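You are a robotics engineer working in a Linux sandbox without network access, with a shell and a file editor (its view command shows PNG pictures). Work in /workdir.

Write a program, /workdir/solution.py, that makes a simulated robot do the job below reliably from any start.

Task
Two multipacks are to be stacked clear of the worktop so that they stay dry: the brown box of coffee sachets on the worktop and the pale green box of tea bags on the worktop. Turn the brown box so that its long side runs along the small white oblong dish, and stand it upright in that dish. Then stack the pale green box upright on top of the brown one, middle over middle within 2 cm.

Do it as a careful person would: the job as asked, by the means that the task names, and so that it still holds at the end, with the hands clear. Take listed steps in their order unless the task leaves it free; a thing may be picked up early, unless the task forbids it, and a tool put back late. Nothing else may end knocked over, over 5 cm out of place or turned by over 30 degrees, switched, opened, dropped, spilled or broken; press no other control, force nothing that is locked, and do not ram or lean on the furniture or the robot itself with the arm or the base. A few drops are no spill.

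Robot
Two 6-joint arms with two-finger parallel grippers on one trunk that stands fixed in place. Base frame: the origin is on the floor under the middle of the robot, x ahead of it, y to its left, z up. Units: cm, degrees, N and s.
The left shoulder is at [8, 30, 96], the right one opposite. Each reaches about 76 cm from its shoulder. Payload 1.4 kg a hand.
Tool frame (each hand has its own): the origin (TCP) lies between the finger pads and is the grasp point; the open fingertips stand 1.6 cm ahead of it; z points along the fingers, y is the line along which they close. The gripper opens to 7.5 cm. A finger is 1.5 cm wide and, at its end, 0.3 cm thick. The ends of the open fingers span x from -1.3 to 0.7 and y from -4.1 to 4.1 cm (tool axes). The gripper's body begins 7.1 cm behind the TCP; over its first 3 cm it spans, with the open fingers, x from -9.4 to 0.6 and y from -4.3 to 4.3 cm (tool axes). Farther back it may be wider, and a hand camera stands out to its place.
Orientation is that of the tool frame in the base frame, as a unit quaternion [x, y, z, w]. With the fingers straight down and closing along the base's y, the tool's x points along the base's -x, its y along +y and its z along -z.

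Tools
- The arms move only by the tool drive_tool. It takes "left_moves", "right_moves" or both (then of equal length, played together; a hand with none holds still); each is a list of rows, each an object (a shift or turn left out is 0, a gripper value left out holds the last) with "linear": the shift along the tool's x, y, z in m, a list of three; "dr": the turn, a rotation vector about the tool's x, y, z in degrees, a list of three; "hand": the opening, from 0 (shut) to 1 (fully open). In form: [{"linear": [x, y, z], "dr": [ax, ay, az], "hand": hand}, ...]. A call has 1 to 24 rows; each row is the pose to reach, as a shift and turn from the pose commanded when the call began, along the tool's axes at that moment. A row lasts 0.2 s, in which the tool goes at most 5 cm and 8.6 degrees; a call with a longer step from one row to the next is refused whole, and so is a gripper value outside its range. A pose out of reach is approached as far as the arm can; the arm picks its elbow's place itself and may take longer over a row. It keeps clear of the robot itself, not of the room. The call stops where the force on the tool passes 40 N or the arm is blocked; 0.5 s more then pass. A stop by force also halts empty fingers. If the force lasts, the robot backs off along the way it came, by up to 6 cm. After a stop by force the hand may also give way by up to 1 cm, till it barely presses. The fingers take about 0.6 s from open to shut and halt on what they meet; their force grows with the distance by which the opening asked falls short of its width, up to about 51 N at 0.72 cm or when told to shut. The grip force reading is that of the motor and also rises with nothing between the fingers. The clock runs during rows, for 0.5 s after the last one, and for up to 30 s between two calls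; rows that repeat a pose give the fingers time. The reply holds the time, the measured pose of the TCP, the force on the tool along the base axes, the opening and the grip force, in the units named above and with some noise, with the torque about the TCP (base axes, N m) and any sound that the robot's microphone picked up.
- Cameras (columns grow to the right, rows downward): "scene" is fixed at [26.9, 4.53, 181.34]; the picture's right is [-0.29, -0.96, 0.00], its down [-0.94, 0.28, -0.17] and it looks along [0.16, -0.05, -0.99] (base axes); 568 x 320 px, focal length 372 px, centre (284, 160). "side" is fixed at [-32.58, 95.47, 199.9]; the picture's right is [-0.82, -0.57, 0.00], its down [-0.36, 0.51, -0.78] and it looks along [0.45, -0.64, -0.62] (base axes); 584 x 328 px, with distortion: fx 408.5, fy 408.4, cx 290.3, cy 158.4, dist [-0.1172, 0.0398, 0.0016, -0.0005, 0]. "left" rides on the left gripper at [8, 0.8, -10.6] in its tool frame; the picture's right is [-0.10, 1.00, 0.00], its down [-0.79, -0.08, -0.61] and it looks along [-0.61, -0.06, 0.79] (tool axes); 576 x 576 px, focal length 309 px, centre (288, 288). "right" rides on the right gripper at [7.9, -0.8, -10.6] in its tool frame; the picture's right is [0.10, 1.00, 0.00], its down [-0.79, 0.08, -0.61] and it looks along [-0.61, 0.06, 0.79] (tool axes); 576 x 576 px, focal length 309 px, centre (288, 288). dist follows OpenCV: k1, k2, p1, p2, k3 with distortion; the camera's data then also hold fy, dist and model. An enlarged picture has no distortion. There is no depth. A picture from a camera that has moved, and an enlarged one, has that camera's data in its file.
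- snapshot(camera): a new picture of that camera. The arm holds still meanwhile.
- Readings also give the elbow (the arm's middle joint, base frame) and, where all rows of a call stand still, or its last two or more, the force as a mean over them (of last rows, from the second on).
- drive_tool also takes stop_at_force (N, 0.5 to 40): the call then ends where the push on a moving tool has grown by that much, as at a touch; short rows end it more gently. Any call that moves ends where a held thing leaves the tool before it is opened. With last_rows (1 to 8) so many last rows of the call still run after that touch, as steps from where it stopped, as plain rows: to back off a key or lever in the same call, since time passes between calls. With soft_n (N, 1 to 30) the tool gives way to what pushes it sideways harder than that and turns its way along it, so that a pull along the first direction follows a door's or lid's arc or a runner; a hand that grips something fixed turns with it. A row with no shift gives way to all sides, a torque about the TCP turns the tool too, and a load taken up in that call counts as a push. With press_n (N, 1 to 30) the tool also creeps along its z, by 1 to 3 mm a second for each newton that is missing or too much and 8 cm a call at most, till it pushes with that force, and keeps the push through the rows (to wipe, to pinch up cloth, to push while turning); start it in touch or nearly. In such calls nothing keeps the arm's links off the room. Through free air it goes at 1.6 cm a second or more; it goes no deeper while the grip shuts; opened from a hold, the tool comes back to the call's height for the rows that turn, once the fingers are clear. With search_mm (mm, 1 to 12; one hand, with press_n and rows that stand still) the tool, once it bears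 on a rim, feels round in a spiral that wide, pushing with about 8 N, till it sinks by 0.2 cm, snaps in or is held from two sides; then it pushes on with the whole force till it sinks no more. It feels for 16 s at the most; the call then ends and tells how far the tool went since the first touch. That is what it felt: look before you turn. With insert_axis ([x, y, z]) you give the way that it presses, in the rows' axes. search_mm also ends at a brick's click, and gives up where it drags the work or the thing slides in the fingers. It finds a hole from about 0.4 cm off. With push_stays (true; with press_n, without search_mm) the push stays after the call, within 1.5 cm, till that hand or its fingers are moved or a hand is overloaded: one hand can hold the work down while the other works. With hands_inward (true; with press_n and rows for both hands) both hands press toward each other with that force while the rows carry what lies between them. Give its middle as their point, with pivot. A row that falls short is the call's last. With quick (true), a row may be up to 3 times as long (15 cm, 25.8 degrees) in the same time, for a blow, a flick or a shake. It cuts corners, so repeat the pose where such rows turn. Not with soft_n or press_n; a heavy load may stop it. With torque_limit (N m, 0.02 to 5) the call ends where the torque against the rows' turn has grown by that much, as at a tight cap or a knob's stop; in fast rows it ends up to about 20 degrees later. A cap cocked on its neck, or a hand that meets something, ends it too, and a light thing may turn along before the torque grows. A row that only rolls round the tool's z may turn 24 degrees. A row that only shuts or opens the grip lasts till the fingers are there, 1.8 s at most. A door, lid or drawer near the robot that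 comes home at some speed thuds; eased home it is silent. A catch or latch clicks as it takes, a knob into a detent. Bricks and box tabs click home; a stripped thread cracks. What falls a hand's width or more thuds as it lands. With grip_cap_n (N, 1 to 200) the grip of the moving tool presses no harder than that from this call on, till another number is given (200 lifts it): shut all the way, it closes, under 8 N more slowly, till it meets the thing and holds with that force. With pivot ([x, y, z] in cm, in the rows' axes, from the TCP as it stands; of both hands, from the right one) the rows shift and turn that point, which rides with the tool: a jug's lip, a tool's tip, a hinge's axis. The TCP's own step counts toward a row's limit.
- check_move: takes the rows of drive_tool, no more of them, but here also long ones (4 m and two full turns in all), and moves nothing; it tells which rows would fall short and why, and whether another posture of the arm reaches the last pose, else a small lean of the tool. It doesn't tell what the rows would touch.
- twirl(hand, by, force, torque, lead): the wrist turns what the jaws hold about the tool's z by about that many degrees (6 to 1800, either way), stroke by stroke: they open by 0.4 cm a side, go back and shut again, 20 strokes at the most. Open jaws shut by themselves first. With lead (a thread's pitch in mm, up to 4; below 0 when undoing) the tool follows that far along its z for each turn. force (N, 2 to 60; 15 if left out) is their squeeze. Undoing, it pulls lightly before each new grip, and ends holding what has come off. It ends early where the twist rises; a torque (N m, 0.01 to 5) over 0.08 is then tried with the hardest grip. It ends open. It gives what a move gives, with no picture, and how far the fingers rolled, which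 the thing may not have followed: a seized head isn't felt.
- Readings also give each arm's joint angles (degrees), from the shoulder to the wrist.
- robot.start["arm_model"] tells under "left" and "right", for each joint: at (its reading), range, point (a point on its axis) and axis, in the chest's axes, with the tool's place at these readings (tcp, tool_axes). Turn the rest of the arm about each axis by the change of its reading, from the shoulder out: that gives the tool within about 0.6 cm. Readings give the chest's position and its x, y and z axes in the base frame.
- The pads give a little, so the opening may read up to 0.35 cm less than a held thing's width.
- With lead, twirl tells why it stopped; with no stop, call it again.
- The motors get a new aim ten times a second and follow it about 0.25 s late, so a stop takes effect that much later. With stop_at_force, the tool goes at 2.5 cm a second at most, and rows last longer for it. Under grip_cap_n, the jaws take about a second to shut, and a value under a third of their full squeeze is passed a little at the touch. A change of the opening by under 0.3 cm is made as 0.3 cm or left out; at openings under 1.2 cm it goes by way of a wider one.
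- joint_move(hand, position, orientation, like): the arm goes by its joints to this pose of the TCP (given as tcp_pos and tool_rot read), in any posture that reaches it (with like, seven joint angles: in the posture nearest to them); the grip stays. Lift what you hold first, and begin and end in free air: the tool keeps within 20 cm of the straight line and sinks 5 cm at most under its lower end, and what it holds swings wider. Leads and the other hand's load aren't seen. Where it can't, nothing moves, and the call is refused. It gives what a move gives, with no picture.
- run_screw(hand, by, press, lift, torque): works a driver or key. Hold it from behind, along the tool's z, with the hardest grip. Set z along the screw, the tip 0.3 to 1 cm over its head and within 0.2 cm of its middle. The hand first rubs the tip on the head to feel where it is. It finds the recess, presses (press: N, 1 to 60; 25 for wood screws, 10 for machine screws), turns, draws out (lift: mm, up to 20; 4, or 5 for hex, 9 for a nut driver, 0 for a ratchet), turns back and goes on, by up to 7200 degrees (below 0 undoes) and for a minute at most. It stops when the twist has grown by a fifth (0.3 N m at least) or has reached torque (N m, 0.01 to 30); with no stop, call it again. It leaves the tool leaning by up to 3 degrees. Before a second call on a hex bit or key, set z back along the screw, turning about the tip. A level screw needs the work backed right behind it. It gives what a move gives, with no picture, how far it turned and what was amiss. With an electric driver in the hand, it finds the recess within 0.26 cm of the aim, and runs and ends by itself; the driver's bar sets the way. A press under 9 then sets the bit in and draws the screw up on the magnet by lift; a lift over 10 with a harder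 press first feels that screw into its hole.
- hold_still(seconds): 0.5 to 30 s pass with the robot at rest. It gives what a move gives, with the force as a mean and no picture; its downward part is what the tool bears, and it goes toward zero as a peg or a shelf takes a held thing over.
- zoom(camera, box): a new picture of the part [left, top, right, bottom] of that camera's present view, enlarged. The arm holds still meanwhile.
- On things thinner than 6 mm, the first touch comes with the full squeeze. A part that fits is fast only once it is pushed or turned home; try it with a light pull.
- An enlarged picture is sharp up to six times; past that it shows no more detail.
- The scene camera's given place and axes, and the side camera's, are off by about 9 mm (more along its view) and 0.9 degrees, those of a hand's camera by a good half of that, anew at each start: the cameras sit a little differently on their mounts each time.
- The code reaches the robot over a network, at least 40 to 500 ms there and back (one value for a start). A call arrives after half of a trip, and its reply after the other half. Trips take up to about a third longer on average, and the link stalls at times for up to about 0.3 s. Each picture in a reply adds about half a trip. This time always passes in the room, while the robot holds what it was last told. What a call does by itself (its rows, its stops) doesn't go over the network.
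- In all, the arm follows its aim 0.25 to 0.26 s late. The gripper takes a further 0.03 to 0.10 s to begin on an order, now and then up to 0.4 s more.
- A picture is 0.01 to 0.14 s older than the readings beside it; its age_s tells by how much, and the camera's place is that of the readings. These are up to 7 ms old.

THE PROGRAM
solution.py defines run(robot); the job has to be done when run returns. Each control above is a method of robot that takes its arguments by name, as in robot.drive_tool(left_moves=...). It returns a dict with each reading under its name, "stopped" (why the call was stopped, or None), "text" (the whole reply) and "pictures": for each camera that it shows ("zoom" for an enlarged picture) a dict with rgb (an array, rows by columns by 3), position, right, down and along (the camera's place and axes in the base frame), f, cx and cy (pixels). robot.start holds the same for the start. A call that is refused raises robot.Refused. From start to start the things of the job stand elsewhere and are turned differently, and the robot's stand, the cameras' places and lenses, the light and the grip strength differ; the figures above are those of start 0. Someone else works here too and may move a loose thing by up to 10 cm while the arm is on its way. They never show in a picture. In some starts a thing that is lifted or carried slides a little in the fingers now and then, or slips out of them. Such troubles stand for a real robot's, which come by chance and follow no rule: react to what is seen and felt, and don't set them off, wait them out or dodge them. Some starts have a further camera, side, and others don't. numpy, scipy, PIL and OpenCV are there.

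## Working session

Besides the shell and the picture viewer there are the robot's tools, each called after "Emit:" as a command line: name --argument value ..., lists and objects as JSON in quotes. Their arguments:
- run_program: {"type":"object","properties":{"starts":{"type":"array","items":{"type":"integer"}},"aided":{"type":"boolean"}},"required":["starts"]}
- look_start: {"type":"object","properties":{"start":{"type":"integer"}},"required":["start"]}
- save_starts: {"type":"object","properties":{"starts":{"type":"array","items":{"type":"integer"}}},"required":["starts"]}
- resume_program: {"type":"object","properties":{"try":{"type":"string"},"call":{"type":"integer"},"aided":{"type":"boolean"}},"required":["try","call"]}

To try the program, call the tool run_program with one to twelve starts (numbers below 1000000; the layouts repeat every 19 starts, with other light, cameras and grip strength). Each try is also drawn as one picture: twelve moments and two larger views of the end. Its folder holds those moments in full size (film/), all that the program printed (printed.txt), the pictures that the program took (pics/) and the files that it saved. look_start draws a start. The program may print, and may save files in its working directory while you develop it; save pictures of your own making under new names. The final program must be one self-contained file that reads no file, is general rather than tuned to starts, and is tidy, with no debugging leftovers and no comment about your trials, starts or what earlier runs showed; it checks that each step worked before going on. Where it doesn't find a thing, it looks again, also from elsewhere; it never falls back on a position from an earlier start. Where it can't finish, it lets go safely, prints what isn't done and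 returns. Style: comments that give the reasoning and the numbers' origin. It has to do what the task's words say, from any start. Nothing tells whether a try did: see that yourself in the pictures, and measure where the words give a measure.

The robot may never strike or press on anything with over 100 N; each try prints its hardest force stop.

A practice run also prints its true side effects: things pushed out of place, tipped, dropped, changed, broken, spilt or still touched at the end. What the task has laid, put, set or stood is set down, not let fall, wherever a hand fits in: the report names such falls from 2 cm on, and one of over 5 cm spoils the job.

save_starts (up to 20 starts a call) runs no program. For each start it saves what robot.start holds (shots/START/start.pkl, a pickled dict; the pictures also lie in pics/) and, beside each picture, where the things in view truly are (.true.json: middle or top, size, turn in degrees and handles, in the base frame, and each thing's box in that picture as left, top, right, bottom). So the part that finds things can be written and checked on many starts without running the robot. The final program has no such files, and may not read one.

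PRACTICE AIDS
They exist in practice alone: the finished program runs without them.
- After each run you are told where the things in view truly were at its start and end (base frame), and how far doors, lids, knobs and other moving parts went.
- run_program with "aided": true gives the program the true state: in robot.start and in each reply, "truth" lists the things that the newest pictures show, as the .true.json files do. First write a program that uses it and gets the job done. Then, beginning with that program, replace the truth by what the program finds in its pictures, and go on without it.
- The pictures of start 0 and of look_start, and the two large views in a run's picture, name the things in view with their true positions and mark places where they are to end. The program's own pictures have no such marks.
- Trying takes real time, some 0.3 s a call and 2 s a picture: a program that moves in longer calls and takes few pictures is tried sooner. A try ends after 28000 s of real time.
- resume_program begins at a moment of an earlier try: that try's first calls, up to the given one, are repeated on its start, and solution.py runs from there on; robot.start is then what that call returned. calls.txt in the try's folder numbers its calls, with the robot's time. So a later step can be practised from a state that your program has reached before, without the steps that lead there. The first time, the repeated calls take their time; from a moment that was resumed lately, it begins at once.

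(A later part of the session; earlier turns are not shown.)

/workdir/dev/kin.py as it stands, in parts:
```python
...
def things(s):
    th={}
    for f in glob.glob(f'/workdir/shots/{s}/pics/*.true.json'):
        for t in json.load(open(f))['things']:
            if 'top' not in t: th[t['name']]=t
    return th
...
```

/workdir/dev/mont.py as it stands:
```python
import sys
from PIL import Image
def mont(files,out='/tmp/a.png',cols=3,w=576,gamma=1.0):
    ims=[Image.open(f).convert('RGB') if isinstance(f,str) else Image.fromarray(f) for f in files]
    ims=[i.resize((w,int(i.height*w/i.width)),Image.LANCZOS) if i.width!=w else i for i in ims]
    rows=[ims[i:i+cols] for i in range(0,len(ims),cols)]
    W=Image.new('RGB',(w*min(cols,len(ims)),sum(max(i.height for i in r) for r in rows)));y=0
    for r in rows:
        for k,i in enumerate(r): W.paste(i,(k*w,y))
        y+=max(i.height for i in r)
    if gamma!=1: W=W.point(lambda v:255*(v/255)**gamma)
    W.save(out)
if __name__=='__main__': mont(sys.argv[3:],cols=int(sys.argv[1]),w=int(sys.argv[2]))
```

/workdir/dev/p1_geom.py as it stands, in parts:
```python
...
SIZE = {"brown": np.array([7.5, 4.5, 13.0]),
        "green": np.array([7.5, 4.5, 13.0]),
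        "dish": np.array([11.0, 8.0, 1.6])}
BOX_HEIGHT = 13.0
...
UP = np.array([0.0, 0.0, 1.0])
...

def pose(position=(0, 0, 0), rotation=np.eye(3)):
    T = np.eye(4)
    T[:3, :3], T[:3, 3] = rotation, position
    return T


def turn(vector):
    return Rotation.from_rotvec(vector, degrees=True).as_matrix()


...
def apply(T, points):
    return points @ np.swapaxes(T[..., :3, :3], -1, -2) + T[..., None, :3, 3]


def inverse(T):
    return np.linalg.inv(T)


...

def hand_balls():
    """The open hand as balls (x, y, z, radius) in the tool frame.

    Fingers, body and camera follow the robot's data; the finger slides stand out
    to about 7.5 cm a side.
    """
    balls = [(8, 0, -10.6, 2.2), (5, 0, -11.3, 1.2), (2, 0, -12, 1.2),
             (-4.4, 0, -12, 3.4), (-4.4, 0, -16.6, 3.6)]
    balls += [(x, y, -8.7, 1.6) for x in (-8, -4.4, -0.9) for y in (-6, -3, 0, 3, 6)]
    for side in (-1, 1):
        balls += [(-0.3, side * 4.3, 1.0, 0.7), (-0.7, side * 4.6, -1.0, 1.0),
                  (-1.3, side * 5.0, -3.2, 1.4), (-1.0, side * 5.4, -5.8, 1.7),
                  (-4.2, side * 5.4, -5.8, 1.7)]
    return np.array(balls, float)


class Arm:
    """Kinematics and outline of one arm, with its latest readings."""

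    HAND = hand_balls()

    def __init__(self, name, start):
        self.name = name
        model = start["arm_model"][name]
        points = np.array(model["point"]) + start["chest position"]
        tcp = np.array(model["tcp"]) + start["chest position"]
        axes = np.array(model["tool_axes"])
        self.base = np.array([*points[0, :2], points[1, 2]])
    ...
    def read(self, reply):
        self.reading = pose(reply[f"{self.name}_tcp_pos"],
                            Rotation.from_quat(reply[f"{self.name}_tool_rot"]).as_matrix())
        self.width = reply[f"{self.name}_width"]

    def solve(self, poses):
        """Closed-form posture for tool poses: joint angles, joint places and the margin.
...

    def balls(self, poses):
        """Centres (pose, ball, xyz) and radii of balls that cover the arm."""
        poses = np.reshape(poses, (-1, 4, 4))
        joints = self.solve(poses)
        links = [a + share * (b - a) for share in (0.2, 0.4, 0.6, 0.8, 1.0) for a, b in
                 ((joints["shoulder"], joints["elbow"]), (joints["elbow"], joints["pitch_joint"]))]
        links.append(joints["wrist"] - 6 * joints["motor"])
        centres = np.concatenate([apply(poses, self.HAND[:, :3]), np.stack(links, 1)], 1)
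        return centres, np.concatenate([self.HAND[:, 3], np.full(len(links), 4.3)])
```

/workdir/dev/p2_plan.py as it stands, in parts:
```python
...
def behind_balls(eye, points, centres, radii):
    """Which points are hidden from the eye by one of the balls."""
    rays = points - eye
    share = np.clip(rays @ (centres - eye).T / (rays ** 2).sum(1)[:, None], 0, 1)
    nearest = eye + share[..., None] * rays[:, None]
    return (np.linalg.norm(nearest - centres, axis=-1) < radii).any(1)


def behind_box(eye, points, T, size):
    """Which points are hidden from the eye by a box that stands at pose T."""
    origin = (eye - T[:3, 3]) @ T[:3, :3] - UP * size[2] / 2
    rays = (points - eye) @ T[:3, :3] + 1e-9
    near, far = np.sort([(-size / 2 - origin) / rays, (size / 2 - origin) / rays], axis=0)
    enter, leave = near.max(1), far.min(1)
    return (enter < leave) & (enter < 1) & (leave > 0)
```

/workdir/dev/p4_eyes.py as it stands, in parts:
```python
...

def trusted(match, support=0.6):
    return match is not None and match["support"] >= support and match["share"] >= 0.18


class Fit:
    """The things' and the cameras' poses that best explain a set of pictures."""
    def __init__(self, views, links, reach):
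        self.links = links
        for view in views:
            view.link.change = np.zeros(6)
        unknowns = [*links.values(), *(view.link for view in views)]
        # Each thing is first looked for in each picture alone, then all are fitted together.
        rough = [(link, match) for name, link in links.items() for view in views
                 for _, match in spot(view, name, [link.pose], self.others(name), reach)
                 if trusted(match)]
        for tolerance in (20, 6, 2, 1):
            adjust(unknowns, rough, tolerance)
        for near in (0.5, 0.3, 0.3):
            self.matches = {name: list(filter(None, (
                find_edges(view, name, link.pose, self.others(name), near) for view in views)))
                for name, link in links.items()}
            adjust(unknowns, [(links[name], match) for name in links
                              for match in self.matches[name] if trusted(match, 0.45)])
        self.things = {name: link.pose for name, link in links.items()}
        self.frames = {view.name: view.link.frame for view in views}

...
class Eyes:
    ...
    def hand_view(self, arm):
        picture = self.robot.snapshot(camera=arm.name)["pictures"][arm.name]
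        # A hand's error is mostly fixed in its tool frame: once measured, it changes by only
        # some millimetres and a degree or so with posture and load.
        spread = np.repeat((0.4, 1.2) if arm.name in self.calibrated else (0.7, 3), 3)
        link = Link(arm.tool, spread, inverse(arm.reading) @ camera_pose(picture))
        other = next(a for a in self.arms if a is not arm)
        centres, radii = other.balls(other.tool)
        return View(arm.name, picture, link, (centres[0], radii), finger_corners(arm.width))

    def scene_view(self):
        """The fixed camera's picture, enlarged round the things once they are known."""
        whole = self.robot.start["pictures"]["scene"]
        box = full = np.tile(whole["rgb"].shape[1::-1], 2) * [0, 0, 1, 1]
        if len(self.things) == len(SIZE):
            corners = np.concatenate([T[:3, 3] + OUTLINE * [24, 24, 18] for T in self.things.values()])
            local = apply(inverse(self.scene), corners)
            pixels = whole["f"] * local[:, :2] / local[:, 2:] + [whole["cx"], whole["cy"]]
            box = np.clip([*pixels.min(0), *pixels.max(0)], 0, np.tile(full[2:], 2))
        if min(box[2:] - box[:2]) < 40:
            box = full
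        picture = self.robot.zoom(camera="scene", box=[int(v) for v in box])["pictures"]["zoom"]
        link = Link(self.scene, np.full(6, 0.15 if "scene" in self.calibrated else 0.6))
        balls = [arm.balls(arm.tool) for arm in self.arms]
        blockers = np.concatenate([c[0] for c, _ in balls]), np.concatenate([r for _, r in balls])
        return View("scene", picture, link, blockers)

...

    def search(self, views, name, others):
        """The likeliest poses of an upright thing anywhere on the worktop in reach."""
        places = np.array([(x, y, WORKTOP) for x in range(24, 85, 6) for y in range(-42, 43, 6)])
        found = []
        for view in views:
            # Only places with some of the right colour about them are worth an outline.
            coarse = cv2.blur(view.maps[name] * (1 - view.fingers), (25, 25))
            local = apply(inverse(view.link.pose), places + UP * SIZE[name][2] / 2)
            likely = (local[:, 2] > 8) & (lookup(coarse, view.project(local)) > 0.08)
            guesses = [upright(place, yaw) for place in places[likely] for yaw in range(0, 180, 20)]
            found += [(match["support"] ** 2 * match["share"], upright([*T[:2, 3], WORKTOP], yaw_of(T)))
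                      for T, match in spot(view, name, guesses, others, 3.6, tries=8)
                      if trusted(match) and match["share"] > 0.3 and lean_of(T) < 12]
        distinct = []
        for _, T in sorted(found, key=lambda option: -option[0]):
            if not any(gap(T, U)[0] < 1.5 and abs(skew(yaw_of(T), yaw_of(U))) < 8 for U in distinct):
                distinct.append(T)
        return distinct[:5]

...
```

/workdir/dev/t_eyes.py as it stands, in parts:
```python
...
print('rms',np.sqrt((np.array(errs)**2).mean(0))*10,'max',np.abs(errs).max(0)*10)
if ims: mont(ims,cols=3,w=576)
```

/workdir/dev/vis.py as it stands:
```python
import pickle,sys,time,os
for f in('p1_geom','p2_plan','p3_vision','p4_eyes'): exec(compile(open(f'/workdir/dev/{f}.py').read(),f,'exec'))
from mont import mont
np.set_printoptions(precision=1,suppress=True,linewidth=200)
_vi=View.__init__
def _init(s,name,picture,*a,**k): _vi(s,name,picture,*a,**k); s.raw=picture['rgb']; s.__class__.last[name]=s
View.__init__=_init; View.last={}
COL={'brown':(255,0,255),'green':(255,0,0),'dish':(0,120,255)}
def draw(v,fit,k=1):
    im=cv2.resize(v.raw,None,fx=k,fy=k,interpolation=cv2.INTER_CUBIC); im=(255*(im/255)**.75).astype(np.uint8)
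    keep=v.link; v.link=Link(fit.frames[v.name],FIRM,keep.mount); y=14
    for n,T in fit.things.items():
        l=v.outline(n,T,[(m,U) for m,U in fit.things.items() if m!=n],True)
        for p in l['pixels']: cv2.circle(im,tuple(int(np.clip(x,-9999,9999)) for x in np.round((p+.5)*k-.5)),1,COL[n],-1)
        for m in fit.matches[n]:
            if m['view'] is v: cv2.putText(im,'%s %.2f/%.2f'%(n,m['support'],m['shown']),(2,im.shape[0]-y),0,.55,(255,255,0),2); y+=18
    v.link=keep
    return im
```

```bash
cd /workdir/dev; cat > p3_vision.py <<'EOF'


# ---------------------------------------------------------------- vision
#
# The cameras are read up to 6 degrees off, which is 3 cm at the things. So the things'
# outlines and print are fitted to the pictures together with the cameras' own poses: known
# sizes and upright walls pin the cameras down, and what is used afterwards are relative places.

# The print, measured on the boxes' faces: left, right, bottom, top, and how much lighter
# than the card that block is on the brown and on the green box (grey levels).
WIDE_PRINT = [(-4.0, 4.0, -1.0, 1.3, 75, -160),     # foot band
              (1.0, 3.4, 0.3, 1.0, 45, -95),        # weight
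              (-2.0, 2.0, 1.6, 2.6, 135, -10),      # saucer
              (-1.3, 1.3, 2.1, 5.0, 175, 20),       # cup
              (1.3, 2.3, 3.2, 4.7, 120, 15),        # handle
              (-1.3, 1.3, 5.0, 5.8, 50, -50),       # drink
              (-2.8, 2.8, 7.2, 7.9, 65, -55),       # subtitle
              (-3.0, 2.9, 8.4, 10.3, 110, -90),     # title
              (-0.8, -0.3, 8.4, 10.3, 0, -90),      # the gap between its words, on the brown box
              (-0.3, 0.2, 8.4, 10.3, 110, 0),       # and on the green one
              (-3.1, 0.3, 11.5, 12.1, 80, -60)]     # brand
NARROW_PRINT = [(-1.8, 1.8, 1.0, 3.6, 175, 5),      # label
                (-1.5, 1.5, 1.5, 3.4, 115, -60),    # bar code
                (-1.8, 1.5, 5.2, 12.0, 35, -15)]    # small print
PRINT_BLUR = 0.3        # letters merge into blocks


def print_faces(name):
    """Points 0.4 cm apart on a box's four sides, with the print's shade and its slope."""
    faces = []
    for k, blocks in enumerate((NARROW_PRINT, WIDE_PRINT) * 2):
        normal, across, _ = turn(UP * 90 * k).T
        depth, width = SIZE[name][[k % 2, 1 - k % 2]]
        u, z = np.meshgrid((np.arange(width * 10) + 0.5) / 10 - width / 2,
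                           (np.arange(BOX_HEIGHT * 10) + 0.5) / 10)
        sketch = np.zeros(u.shape)
        for left, right, bottom, top, *shades in blocks:
            sketch[(left < u) & (u < right) & (bottom < z) & (z < top)] = shades[name == "green"]
        sketch = cv2.GaussianBlur(sketch, (0, 0), 10 * PRINT_BLUR)
        u, z, shades, up, right = (values[4:-3:4, 4:-3:4].reshape(-1, 1)
                                   for values in (u, z, sketch, *np.gradient(sketch, 0.1)))
        faces.append(dict(normal=normal, points=normal * depth / 2 + u * across + z * UP,
                          shades=shades[:, 0], slopes=right * across + up * UP, worth=width / 7.5))
    return faces


def prism_edges(foot, top, height, spacing=0.6):
    """Points on a convex prism's edges: place, direction and both faces' normals."""
    foot = np.column_stack([foot, np.zeros(len(foot))])
    top = np.column_stack([top, np.full(len(top), height)])
    ahead = np.roll(np.arange(len(foot)), -1)
    walls = np.cross(foot[ahead] - foot, top - foot)
    edges = []
    for i, j in enumerate(ahead):
        edges += [(foot[i], foot[j], walls[i], -UP), (top[i], top[j], walls[i], UP),
                  (foot[j], top[j], walls[i], walls[j])]
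    rows = []
    for a, b, one, other in edges:
        length = np.linalg.norm(b - a)
        count = max(1, round(length / spacing))
        rows += [(a + (k + 0.5) / count * (b - a), (b - a) / length, one, other)
                 for k in range(count)]
    return np.swapaxes(rows, 0, 1)


def oblong(size, radius=0.0, inset=0.0):
    """Corners of an oblong, anticlockwise; rounded ones are cut into three chords."""
    steps = (0, 30, 60, 90) if radius else (0,)
    return np.array([(size[:2] / 2 - radius) * signs + (radius - inset) * turn(UP * angle)[:2, 0]
                     for k, signs in enumerate(((1, 1), (-1, 1), (-1, -1), (1, -1)))
                     for angle in 90 * k + np.array(steps)])


FACES = {"brown": print_faces("brown"), "green": print_faces("green"), "dish": []}
EDGES = {name: prism_edges(oblong(SIZE[name]), oblong(SIZE[name]), BOX_HEIGHT)
         for name in ("brown", "green")}
EDGES["dish"] = prism_edges(oblong(SIZE["dish"], 1.3, 0.15), oblong(SIZE["dish"], 1.3),
                            SIZE["dish"][2])


def ramp(values, zero, one):
    return np.clip((values - zero) / (one - zero), 0, 1)


def colour_maps(rgb):
    """For each thing, how much each pixel looks like it (0 to 1).

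    Colours are log ratios to green, which shade leaves alone, taken against the tiles' white.
    The limits enclose the things' colours from deep shade to full light.
    """
    smooth = cv2.GaussianBlur(rgb.astype(np.float32), (0, 0), 0.8) + 4
    light = smooth.mean(-1)
    red, blue = np.moveaxis(np.log(smooth[..., ::2] / smooth[..., 1:2]), -1, 0)
    tiles = ((light > 110) & (smooth.max(-1) < 252) & (np.abs(red - blue) < 0.25)
             & (np.abs(red + blue) < 0.14))
    if tiles.sum() > 500:
        red, blue = red - np.median(red[tiles]), blue - np.median(blue[tiles])
    warmth, greenness = red - blue, -(red + blue) / 2
    redness = red / np.maximum(warmth, 0.01)      # 0 is yellow, 1 is red
    brown = (ramp(warmth, 0.15, 0.27) * ramp(warmth * light, 7, 14)
             * ramp(redness, 0.13, 0.23) * ramp(redness, 0.82, 0.7))
    # The card is pale and its print deep green; their mirror image in the worktop is neither.
    green = (ramp(greenness, 0.035, 0.07) * ramp(abs(warmth + greenness / 2 - 0.1), 0.22, 0.13)
             * np.maximum(ramp(light, 45, 70), ramp(greenness * light, 9, 14)))
    white = (ramp(light, 50, 85) * ramp(warmth * light, 45, 32) * ramp(warmth, -0.08, -0.02)
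             * ramp(abs(greenness - warmth / 5), 0.075, 0.05))
    # Full light bleaches the pale green to white; the dish is a warmer white than the tiles.
    return dict(brown=brown, green=np.maximum(green, 0.5 * ramp(light, 238, 250)),
                dish=white * (0.5 + 0.5 * ramp(warmth, 0.0, 0.04)))


class Link:
    """A frame to be fitted, which carries a camera or a thing at `mount`.

    It is expected at a pose on its parent; `spread` tells how far off that may be, along and
    about its own axes.
    """

    def __init__(self, expected, spread, mount=np.eye(4), parent=None):
        self.expected, self.spread = expected, np.array(spread, float)
        self.mount, self.parent = mount, parent
        self.set(np.zeros(6))

    def set(self, change):
        self.change = change
        self.local = self.expected @ pose(change[:3], turn(change[3:]))

    @property
    def frame(self):
        return self.parent.frame @ self.local if self.parent else self.local

    @property
    def pose(self):
        return self.frame @ self.mount

    def chain(self):
        return [self, *self.parent.chain()] if self.parent else [self]


class View:
    """One picture, its camera's link, and balls on the arms that block its sight."""

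    def __init__(self, name, picture, link, blockers, fingers=()):
        self.name, self.link, self.blockers = name, link, blockers
        self.focal = picture["f"]
        self.centre = np.array([picture["cx"], picture["cy"]]) - 0.5
        rgb = picture["rgb"].astype(np.float32)
        # The root evens out the contrast between light and dark parts.
        self.rgb = np.sqrt(cv2.GaussianBlur(rgb, (0, 0), 0.6) + 8)
        self.grey, self.blurs = rgb.mean(-1), {}
        self.maps = {name: cv2.GaussianBlur(colour, (0, 0), 0.5)
                     for name, colour in colour_maps(rgb).items()}
        self.whole = np.zeros_like(self.grey)
        self.whole[3:-3, 3:-3] = 1
        self.unfingered = self.whole.copy()
        for corners in fingers:
            pixels = self.project(apply(inverse(link.mount), corners))
            cv2.fillConvexPoly(self.unfingered, cv2.convexHull(pixels.astype(np.int32)), 0)

    def project(self, local):
        return self.focal * local[..., :2] / np.maximum(local[..., 2:], 0.5) + self.centre

    def blurred(self, sigma):
        level = round(2 * np.log2(np.clip(sigma, 0.7, 12)))
        if level not in self.blurs:
            self.blurs[level] = cv2.GaussianBlur(self.grey, (0, 0), 2 ** (level / 2))
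        return self.blurs[level]

    def clear(self, T):
        """Where in the picture a thing could show: the fingers hide all but a box between them."""
        between_fingers = np.linalg.norm(T[:3, 3] + 9 * T[:3, 2] - self.link.frame[:3, 3]) < 4
        return self.whole if between_fingers else self.unfingered

    def sight(self, T, points, directions, others):
        """For points on lines of a thing: pixels, the lines' normals there, depths, and if seen."""
        camera = self.link.pose
        local = apply(inverse(camera) @ T, points)
        pixels = self.project(local)
        along = self.project(apply(inverse(camera) @ T, points + 0.05 * directions)) - pixels
        normals = along[:, ::-1] * [1, -1] / (np.linalg.norm(along, axis=1)[:, None] + 1e-9)
        world, eye = apply(T, points), camera[:3, 3]
        seen = (local[:, 2] > 3) & ~behind_balls(eye, world, *self.blockers)
        for name, other in others:
            seen &= ~behind_box(eye, world, other, SIZE[name] + [0.2, 0.2, -0.1])
        return pixels, normals, local[:, 2], seen

    def outline(self, name, T, others):
        """The points on a thing's silhouette that nothing hides, with outward normals."""
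        points, directions, one, other = EDGES[name]
        rays = apply(inverse(T), self.link.pose[None, :3, 3]) - points
        rim = ((one * rays).sum(1) > 0) != ((other * rays).sum(1) > 0)
        if not rim.any():
            return points[rim], None, None, None, 1
        pixels, normals, depths, seen = self.sight(T, points[rim], directions[rim], others)
        normals *= np.sign(((pixels - pixels.mean(0)) * normals).sum(1))[:, None]
        return points[rim][seen], pixels[seen], normals[seen], depths[seen], rim.sum()

    def faces(self, name, T):
        """The printed faces that are turned to the camera, each with a suitably blurred picture."""
        eye = apply(inverse(T), self.link.pose[None, :3, 3])[0]
        for face in FACES[name]:
            ray = eye - face["points"].mean(0)
            distance = np.linalg.norm(ray)
            squareness = ray @ face["normal"] / distance
            if squareness > 0.3:
                yield face, self.blurred(PRINT_BLUR * self.focal / distance * squareness ** 0.7)


def lookup(image, pixels):
    """The image's values at (..., 2) pixel places, zero outside it."""
    flat = pixels.reshape(len(pixels), -1, 2).astype(np.float32)
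    values = cv2.remap(image, flat, None, cv2.INTER_LINEAR)
    return values.reshape(pixels.shape[:-1] + image.shape[2:])


def levelled(values, heights):
    """Shades less their mean and their trend up the face, which are the light's doing."""
    heights = (heights - heights.mean()) / (np.std(heights) * np.sqrt(len(heights)) + 1e-9)
    return values - values.mean(0) - np.multiply.outer(heights, heights @ values)


def compare_print(face, chosen, greys):
    """How much of a face's pattern the chosen points hold; the pattern; and the greys like it."""
    heights = face["points"][:, 2]
    pattern, greys = levelled(face["shades"][chosen], heights[chosen]), levelled(greys, heights[chosen])
    part = np.sum(pattern ** 2) / np.sum(levelled(face["shades"], heights) ** 2)
    return face["worth"] * part, pattern, greys * np.std(pattern) / (np.std(greys, axis=0) + 1)


def best_shift(view, name, T, others, reach):
    """Slide the thing over the picture by up to `reach` cm; returns (score, pose).

    The score is how much more its colour shows just inside the outline than outside,
    averaged with how well its print correlates.
    """
    points, pixels, normals, depths, total = view.outline(name, T, others)
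    if len(points) < 12:
        return 0.0, T
    scale, clear = view.focal / depths.mean(), view.clear(T)
    steps = np.arange(-reach, reach + 0.01, 0.4)
    shifts = np.stack(np.meshgrid(steps, steps), -1).reshape(-1, 2)
    inside, outside = ((pixels + side * scale * normals)[::2, None] + shifts * scale
                       for side in (-0.4, 0.4))
    shown = lookup(clear, inside) * lookup(clear, outside) * 2 / total
    contrast = lookup(view.maps[name], inside) - 0.8 * lookup(view.maps[name], outside)
    borne, shown = (contrast * shown).sum(0), shown.sum(0)
    for face, grey in view.faces(name, T):
        pixels, _, _, seen = view.sight(T, face["points"][::2], UP, others)
        seen &= lookup(clear, pixels) > 0.99
        if seen.sum() > 25:
            greys = lookup(grey, pixels[seen, None] + shifts * scale)
            part, pattern, greys = compare_print(face, 2 * np.flatnonzero(seen), greys)
            borne += 2 * part * (pattern @ greys) / (pattern @ pattern + 1)
            shown += 2 * part
    scores = borne / np.maximum(shown, 0.3) * (1 - 0.1 * (shifts ** 2).sum(1) / reach ** 2)
    best = scores.argmax()
    return scores[best], pose(view.link.pose[:3, :2] @ shifts[best]) @ T


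def match_outline(view, name, T, others, reach):
    """Match outline points with edges up to `reach` cm along their normals."""
    points, pixels, normals, depths, total = view.outline(name, T, others)
    shown = lookup(view.clear(T), pixels) > 0.99 if len(points) else []
    if np.sum(shown) < 12:
        return
    points, pixels, normals, depths = points[shown], pixels[shown], normals[shown], depths[shown]
    scale = view.focal / depths.mean()
    half, band = int(max(2.5, reach * scale)) + 1, int(np.clip(0.25 * scale, 2, 5))
    offsets = np.arange(-half - band, half + band + 1)
    sideways = np.linspace(-0.24, 0.24, 5)[:, None] * scale * normals[:, None, ::-1] * [1, -1]
    strips = (pixels[:, None] + offsets[:, None] * normals[:, None])[:, :, None] + sideways[:, None]
    rgb, colour = lookup(view.rgb, strips).mean(2), lookup(view.maps[name], strips).mean(2)
    middle = np.arange(band, len(offsets) - band)
    step = np.linalg.norm(rgb[:, middle + 1] - rgb[:, middle - 1], axis=-1)
    inside, outside = (np.mean([colour[:, middle + side * k] for k in range(1, band + 1)], 0)
                       for side in (-1, 1))
    peaks = (step >= np.roll(step, 1, 1)) & (step > np.roll(step, -1, 1))
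    peaks[:, [0, -1]] = False
    peaks &= lookup(view.clear(T), strips[:, middle, 2]) > 0.99
    scores = (peaks * (0.35 * inside + 0.65 * np.maximum(inside - outside, 0))
              * step / (step + 0.8) * (1 - 0.4 * (offsets[middle] / half) ** 2))
    best, rows = np.clip(scores.argmax(1), 1, len(middle) - 2), np.arange(len(points))
    before, peak, after = (step[rows, best + k] for k in (-1, 0, 1))
    fraction = np.clip((after - before) / (2 * (2 * peak - before - after) + 1e-6), -0.5, 0.5)
    found, strength = offsets[middle][best] + fraction, scores[rows, best]
    # An edge is good to about a pixel, and to no better than a millimetre on the thing.
    noise = np.hypot(1.0, 0.1 * view.focal / depths)
    agrees = (strength > 0.1) & (np.abs(found) < 1.5 * noise)
    yield (len(points) / total, agrees.sum() / total, points, normals,
           (pixels * normals).sum(1) + found, noise, ramp(strength, 0.05, 0.4))


def match_print(view, name, T, others):
    """Match the print's edges: a shade that is off tells how far, by the print's slope there."""
    for face, grey in view.faces(name, T):
        points, slopes = face["points"], face["slopes"]
        steepness = np.linalg.norm(slopes, axis=1) + 1e-6
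        uphill = slopes / steepness[:, None]
        pixels, normals, depths, seen = view.sight(T, points, np.cross(uphill, face["normal"]), others)
        seen &= lookup(view.clear(T), pixels) > 0.99
        if seen.sum() < 50:
            continue
        part, pattern, greys = compare_print(face, seen, lookup(grey, pixels[seen]))
        likeness = ramp(pattern @ greys / (pattern @ pattern + 1), 0.35, 0.75)
        slips = np.clip((pattern - greys) / steepness[seen], -0.6, 0.6)
        ends = view.project(apply(inverse(view.link.pose) @ T,
                                  points[seen] + slips[:, None] * uphill[seen]))
        weights = likeness * ramp(part, 0.05, 0.25) * ramp(steepness[seen] / steepness.max(), 0.1, 0.8)
        used = np.flatnonzero(seen)[weights > 0]
        yield (part, part * likeness, points[used], normals[used],
               (ends[weights > 0] * normals[used]).sum(1),
               np.hypot(1.0, 0.15 * view.focal / depths[used]), 0.7 * weights[weights > 0])


def find_match(view, name, T, others, reach):
    """A thing's lines as the picture has them, or None if it is out of sight.

    `shown` is how much of the thing should show and `borne` how much of that does; a whole
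    outline and a whole wide face count 1 each.
    """
    parts = [*match_outline(view, name, T, others, reach), *match_print(view, name, T, others)]
    if not parts:
        return None
    shown, borne, *rows = zip(*parts)
    match = dict(zip(("points", "normals", "targets", "noise", "weights"), map(np.concatenate, rows)))
    return dict(match, view=view, shown=sum(shown), borne=sum(borne),
                support=sum(borne) / (sum(shown) + 1e-6))


def adjust(links, matches, tolerance=1.0):
    """Robust least squares for `links`, given pairs of a thing's link and its match."""
    slot = {link: slice(6 * k, 6 * k + 6) for k, link in enumerate(links)}
    stiffness = np.concatenate([link.spread ** -2.0 for link in links])
    for _ in range(3):
        normal = np.diag(stiffness)
        pull = stiffness * np.concatenate([link.change for link in links])
        for thing, match in matches:
            view, normals = match["view"], match["normals"]
            camera = view.link.pose
            world = apply(thing.pose, match["points"])
            local = apply(inverse(camera), world)
            miss = ((view.project(local) * normals).sum(1) - match["targets"]) / match["noise"]
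            slope = np.column_stack([normals, -(normals * local[:, :2]).sum(1) / local[:, 2]])
            slope = slope @ camera[:3, :3].T * (view.focal / local[:, 2] / match["noise"])[:, None]
            jacobian = np.zeros((len(miss), len(stiffness)))
            for chain, sign in ((thing.chain(), 1), (view.link.chain(), -1)):
                for link in filter(slot.__contains__, chain):
                    origin, axes = link.frame[:3, 3], link.frame[:3, :3]
                    lever = np.radians(np.cross(world - origin, slope))
                    jacobian[:, slot[link]] += sign * np.hstack([slope @ axes, lever @ axes])
            weights = match["weights"] / (1 + (miss / tolerance) ** 2)
            normal += jacobian.T @ (jacobian * weights[:, None])
            pull += jacobian.T @ (miss * weights)
        step = np.linalg.solve(normal, pull)
        for link in links:
            link.set(link.change - step[slot[link]])


def refine(view, name, T, others):
    """Fit one thing to one picture from a rough pose; returns (pose, match)."""
    link = Link(T, (1, 1, 1, 3, 3, 5))
    for reach, tolerance in ((0.9, 4), (0.7, 2.5), (0.5, 1.5), (0.3, 1)):
        match = find_match(view, name, link.pose, others, reach)
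        if match:
            adjust([link], [(link, match)], tolerance)
    return link.pose, find_match(view, name, link.pose, others, 0.3)


def spot(view, name, guesses, others, reach, tries=1):
    """Look for a thing near the poses `guesses`; returns the (pose, match) pairs that hold up."""
    rough = sorted((best_shift(view, name, T, others, reach) for T in guesses),
                   key=lambda option: -option[0])
    fits = [refine(view, name, T, others) for score, T in rough[:tries] if score > 0.2]
    return [(T, match) for T, match in fits if trusted(match)]


def trusted(match, support=0.6):
    return match is not None and match["support"] >= support and match["borne"] >= 0.25


def camera_pose(picture):
    axes = np.array([picture["right"], picture["down"], picture["along"]]).T
    return pose(picture["position"], Rotation.from_matrix(axes).as_matrix())


def finger_corners(width):
    """The hand's own fingers and body as convex sets of points in the tool frame."""
    parts = [np.array([(x, y, z) for x in (-9.4, 1) for y in (-8, 8) for z in (-6.6, -9)])]
    for side in (-1, 1):
        parts.append(np.array([(x, side * (width / 2 + y), z) for x, y, z in (
            (1.0, -0.3, 1.9), (-1.4, -0.3, 1.9), (1.0, 0.7, 1.9), (-1.4, 0.7, 1.9),
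            (1.0, -0.3, -7), (-7, -0.3, -7), (1.0, 4.2, -7), (-7, 4.2, -7))]))
    return parts
EOF
python3 - <<'EOF'
s=open('p4_eyes.py').read()
s=s.replace('''def trusted(match, support=0.6):
    return match is not None and match["support"] >= support and match["share"] >= 0.18


''','').replace('"share"','"borne"').replace('find_edges','find_match').replace('view.link.change = np.zeros(6)','view.link.set(np.zeros(6))').replace('''reach)
                 if trusted(match)]''','reach)]').replace('(1 - view.fingers)','view.unfingered').replace('if trusted(match) and match["borne"] > 0.3 and','if match["borne"] > 0.45 and')
s=s.replace('other.balls(other.tool)','other.balls(other.tool, other.width)').replace('arm.balls(arm.tool)','arm.balls(arm.tool, arm.width)')
s=s.replace('fit.total(name, "borne") > 1.1','fit.total(name, "borne") > 1.3')
s=s.replace('''    def search(self, views, name, others):
        """The likeliest poses of an upright thing anywhere on the worktop in reach."""
''','''    def search(self, views, name, others):
        """The likeliest poses of an upright thing anywhere on the worktop in reach."""
''')
open('p4_eyes.py','w').write(s)
s=open('p1_geom.py').read()
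s=s.replace('''def hand_balls():
    """The open hand as balls''','''def hand_balls(width):
    """The hand as balls''').replace('''        balls += [(-0.3, side * 4.3, 1.0, 0.7), (-0.7, side * 4.6, -1.0, 1.0),
                  (-1.3, side * 5.0, -3.2, 1.4), (-1.0, side * 5.4, -5.8, 1.7),
                  (-4.2, side * 5.4, -5.8, 1.7)]
''','''        balls += [(x, side * (width / 2 + y), z, radius) for x, y, z, radius in (
            (-0.3, 0.5, 1.0, 0.7), (-0.7, 0.8, -1.0, 1.0), (-0.8, 1.2, -3.2, 1.4),
            (-3.0, 1.1, -3.4, 1.3), (-1.0, 1.6, -5.8, 1.7), (-4.4, 1.6, -5.8, 1.7))]
''').replace('HAND = hand_balls()','HAND = hand_balls(OPEN)').replace('def balls(self, poses):','def balls(self, poses, width=OPEN):').replace('apply(poses, self.HAND[:, :3])','apply(poses, hand_balls(width)[:, :3])').replace('UP = np','OPEN = 7.5              # the jaws\' full opening\nUP = np')
open('p1_geom.py','w').write(s)
s=open('vis.py').read()
s=s.replace("l=v.outline(n,T,[(m,U) for m,U in fit.things.items() if m!=n],True)","l=v.outline(n,T,[(m,U) for m,U in fit.things.items() if m!=n])").replace("l['pixels']","(l[1] if len(l[0]) else [])")
open('vis.py','w').write(s)
EOF
export OMP_NUM_THREADS=1; time (python3 t_eyes.py 004_start0 004_start7 005_start2 > /tmp/o1 & python3 t_eyes.py 005_start5 005_start6 005_start1 >/tmp/o2; wait); cat /tmp/o1 /tmp/o2
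```

```text
0  0 survey 8.5s b:lrs g:lrs d:lrs g[-0.3 -0.2 -0. ] -0 b[-0.4 -0.2 -0.2] 0 d[-0.3 -0.2 -0.2] -0
7  0 survey 7.5s b:lrs g:lrs d:lrs g[0.2 0.1 0.1] 1 b[0.4 0.2 0.1] 0 d[0.2 0.  0.1] 1
7  4 lift   0.2s b:    g:l?  d:l   g[0.2 0.1 0.1] 0 b[0.3 0.2 0. ] 0 d[ 0.2 -0.1  0. ] -0
7  5 hover  0.3s b:ls  g:l?  d:ls  g[ 0.1  0.3 -0. ] 1 b[0.4 0.1 0. ] 0 d[ 0.2  0.  -0. ] 0
7  6 low    0.2s b:l   g:l?  d:l   g[0.1 0.3 0. ] 1 b[0.4 0.1 0. ] 0 d[ 0.2  0.  -0. ] 0
7  7 down   0.2s b:l   g:l?  d:l   g[0.  0.3 0.1] 1 b[0.4 0.1 0. ] 0 d[ 0.2  0.1 -0. ] 0
7 10 at     2.1s b:lr  g:l?  d:l   g[ 0.1  0.1 -0. ] 1 b[0.4 0.1 0. ] 0 d[ 0.2 -0.1 -0. ] 0
7 18 at     1.5s b:l   g:l?  d:l   g[0.2 0.1 0. ] 1 b[ 0.3 -0.1 -0. ] -0 d[0.2 0.  0. ] 1
7 19 grip   0.2s b:l   g:l?  d:l   g[0.2 0.1 0.1] -0 b[ 0.3 -0.1 -0. ] -1 d[0.2 0.  0.1] 1
7 20 lift   0.2s b:l   g:l?  d:l   g[0.3 0.  0.2] 1 b[ 0.3 -0.1 -0. ] -1 d[0.2 0.  0.1] 1
7 23 down   0.2s b:l   g:l   d:l   green rel [-0.1 -0.1  0.1] yaw 3.0 lean 1.8/2
2  0 survey 8.2s b:lrs g:lrs d:lrs g[0.6 0.5 0. ] 0 b[ 0.5  0.6 -0. ] 0 d[0.5 0.5 0.1] -0
2 14 at     3.2s b:lr  g:?   d:r?  g[0.6 0.5 0. ] -2 b[ 0.5  0.4 -0. ] 1 d[0.3 0.8 0.2] 0
2 15 lift   0.3s b:lr  g:r?  d:r   g[0.3 0.3 0.4] -1 b[0.5 0.4 0.2] 0 d[0.2 0.8 0.1] 4
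2 17 down   0.2s b:r   g:lr  d:r   green rel [0.2 0.5 0.1] yaw 0.7 lean 2.7/5
rms [1.  1.5 1.6] max [2.1 4.8 4. ]
5  0 survey 9.2s b:lrs g:lr  d:lrs g[-0.1 -0.1 -0.1] 1 b[ 0.3 -0.  -0.2] 0 d[ 0.2 -0.1  0. ] 0
5  1 pre    2.9s b:rs  g:lr? d:r   g[-0.1 -0.1  0. ] 2 b[ 0.3 -0.  -0.2] 0 d[ 0.3 -0.1  0. ] 0
5  3 lift   0.2s b:r   g:l?  d:r   g[ 0.2 -0.2 -0.4] 2 b[ 0.2 -0.  -0.2] 0 d[ 0.3 -0.1 -0. ] 0
5  4 hover  0.3s b:rs  g:lr? d:rs  g[ 0.  -0.5  0.2] 2 b[ 0.3 -0.  -0.2] -0 d[ 0.3 -0.1  0. ] 0
5  5 down   0.2s b:r   g:lr  d:r   g[-0.3 -1.   0.5] 2 b[ 0.3  0.  -0.2] -0 d[ 0.3 -0.1 -0. ] 0
5  6 left   3.8s b:rs  g:lr? d:rs  g[ 0.1 -0.3 -0.1] 0 b[ 0.3 -0.  -0.2] 0 d[ 0.2 -0.1 -0.1] 0
5  7 pre    3.2s b:lrs g:r?  d:lrs g[ 0.2 -0.2  0.2] 1 b[ 0.3 -0.1 -0.2] 0 d[ 0.2 -0.1  0.1] 0
5  8 at     2.3s b:lr  g:r   d:lr  g[ 3.7  3.  -0.2] -19 b[ 0.5 -0.3 -0.3] -0 d[0.1 0.  0.1] 1
5  9 lift   0.2s b:lr  g:r   d:lr  g[1.7 1.  0.1] -8 b[ 0.5 -0.4 -0.2] -1 d[0.1 0.  0. ] 1
5 10 hover  0.9s b:lr  g:?   d:ls  g[1.7 1.  0.1] -8 b[ 0.3 -0.6 -0.2] -1 d[ 0.1 -0.   0. ] 0
5 11 down   0.2s b:lr  g:    d:l   g[1.7 1.  0.1] -8 b[ 0.2 -0.6 -0.3] 0 d[0.1 0.  0. ] 0
5 12 left   1.1s b:lrs g:?   d:ls  g[1.7 1.  0.1] -8 b[ 0.1 -0.1  0. ] 0 d[ 0.1 -0.1 -0. ] 1
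5 13 pre    2.8s b:lrs g:?   d:rs  g[1.7 1.  0.1] -8 b[ 0.1 -0.1 -0. ] 0 d[ 0.1 -0.1  0.1] 1
5 14 at     0.2s b:r   g:r   d:r   g[1.6 1.1 0.1] -8 b[ 0.1 -0.2 -0.1] -0 d[ 0.3 -0.1  0.1] 0
5 15 lift   0.2s b:r   g:r   d:r   g[1.6 1.  0. ] -7 b[ 0.3 -0.1 -0.2] -1 d[ 0.3 -0.1  0. ] 0
5 19 pre    2.4s b:rs  g:lr? d:rs  g[1.3 0.9 0. ] -5 b[ 0.3  0.1 -0.2] -0 d[ 0.2 -0.   0. ] 0
5 20 at     2.6s b:r   g:lr  d:r   g[ 2.1  1.5 -0.8] 14 b[ 0.2 -0.  -0.1] -0 d[ 0.1 -0.   0. ] -0
5 21 lift   0.2s b:r   g:l?  d:r   g[ 1.6  1.  -1.5] 1 b[ 0.3 -0.  -0. ] -0 d[ 0.1 -0.   0. ] -0
6  0 survey 11.5s b:lrs g:lrs d:lrs g[-0.2  0.4 -0. ] -1 b[-0.3  0.5 -0.1] -0 d[-0.2  0.6 -0.1] -1
6  9 lift   0.2s b:r   g:l?  d:r   g[ 0.1  0.5 -0.1] 1 b[-0.3  0.4 -0.1] -1 d[-0.4  0.7  0.1] -0
6 10 hover  0.4s b:rs  g:lrs d:r   green rel [ 0.8 -0.7  0.3] yaw -0.7 lean 1.2/0
6 11 down   1.4s b:r   g:lr  d:r?  green rel [ 0.6  0.3 -0.1] yaw 1.9 lean 2.7/0
1  0 survey 8.5s b:lrs g:lrs d:lrs g[-0.   0.1  0.1] 1 b[-0.1  0.1  0.1] 0 d[-0.1 -0.   0.1] -1
1  2 at     4.2s b:?   g:lr  d:l   g[-0.1  0.2  0.1] -0 b[-0.1  0.2  0. ] 0 d[-0.1 -0.  -0. ] -1
1  3 lift   0.2s b:l   g:?   d:l   g[-0.3 -1.3  3.3] 18 b[-0.   0.1  0. ] 1 d[-0.1  0.  -0. ] -1
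1  4 hover  0.3s b:ls  g:?   d:ls  g[-0.4 -6.6  3.2] -42 b[-0.1  0.1  0. ] 1 d[-0.1 -0.   0. ] -2
rms [3.2 2.4 1.3] max [7.8 7.2 2.9]
real	1m20.542s
user	2m6.371s
sys	0m1.137s
```

```bash
cd /workdir/dev; export OMP_NUM_THREADS=1; sed -i "s#if ims: mont(ims,cols=3,w=576)#if ims: mont([x for x in ims if len(x)>9],cols=4,w=480,out=os.environ.get('OUT','/tmp/a.png'))#" t_eyes.py; (OUT=/tmp/b1.png SHOW="4 18" python3 t_eyes.py 004_start7; OUT=/tmp/b2.png SHOW="14 15" python3 t_eyes.py 005_start2) >/dev/null &  OUT=/tmp/b3.png SHOW="3 20" python3 t_eyes.py 005_start5 >/dev/null; wait; python3 mont.py 1 1920 /tmp/b1.png /tmp/b2.png /tmp/b3.png
```

```text
(no output)
```

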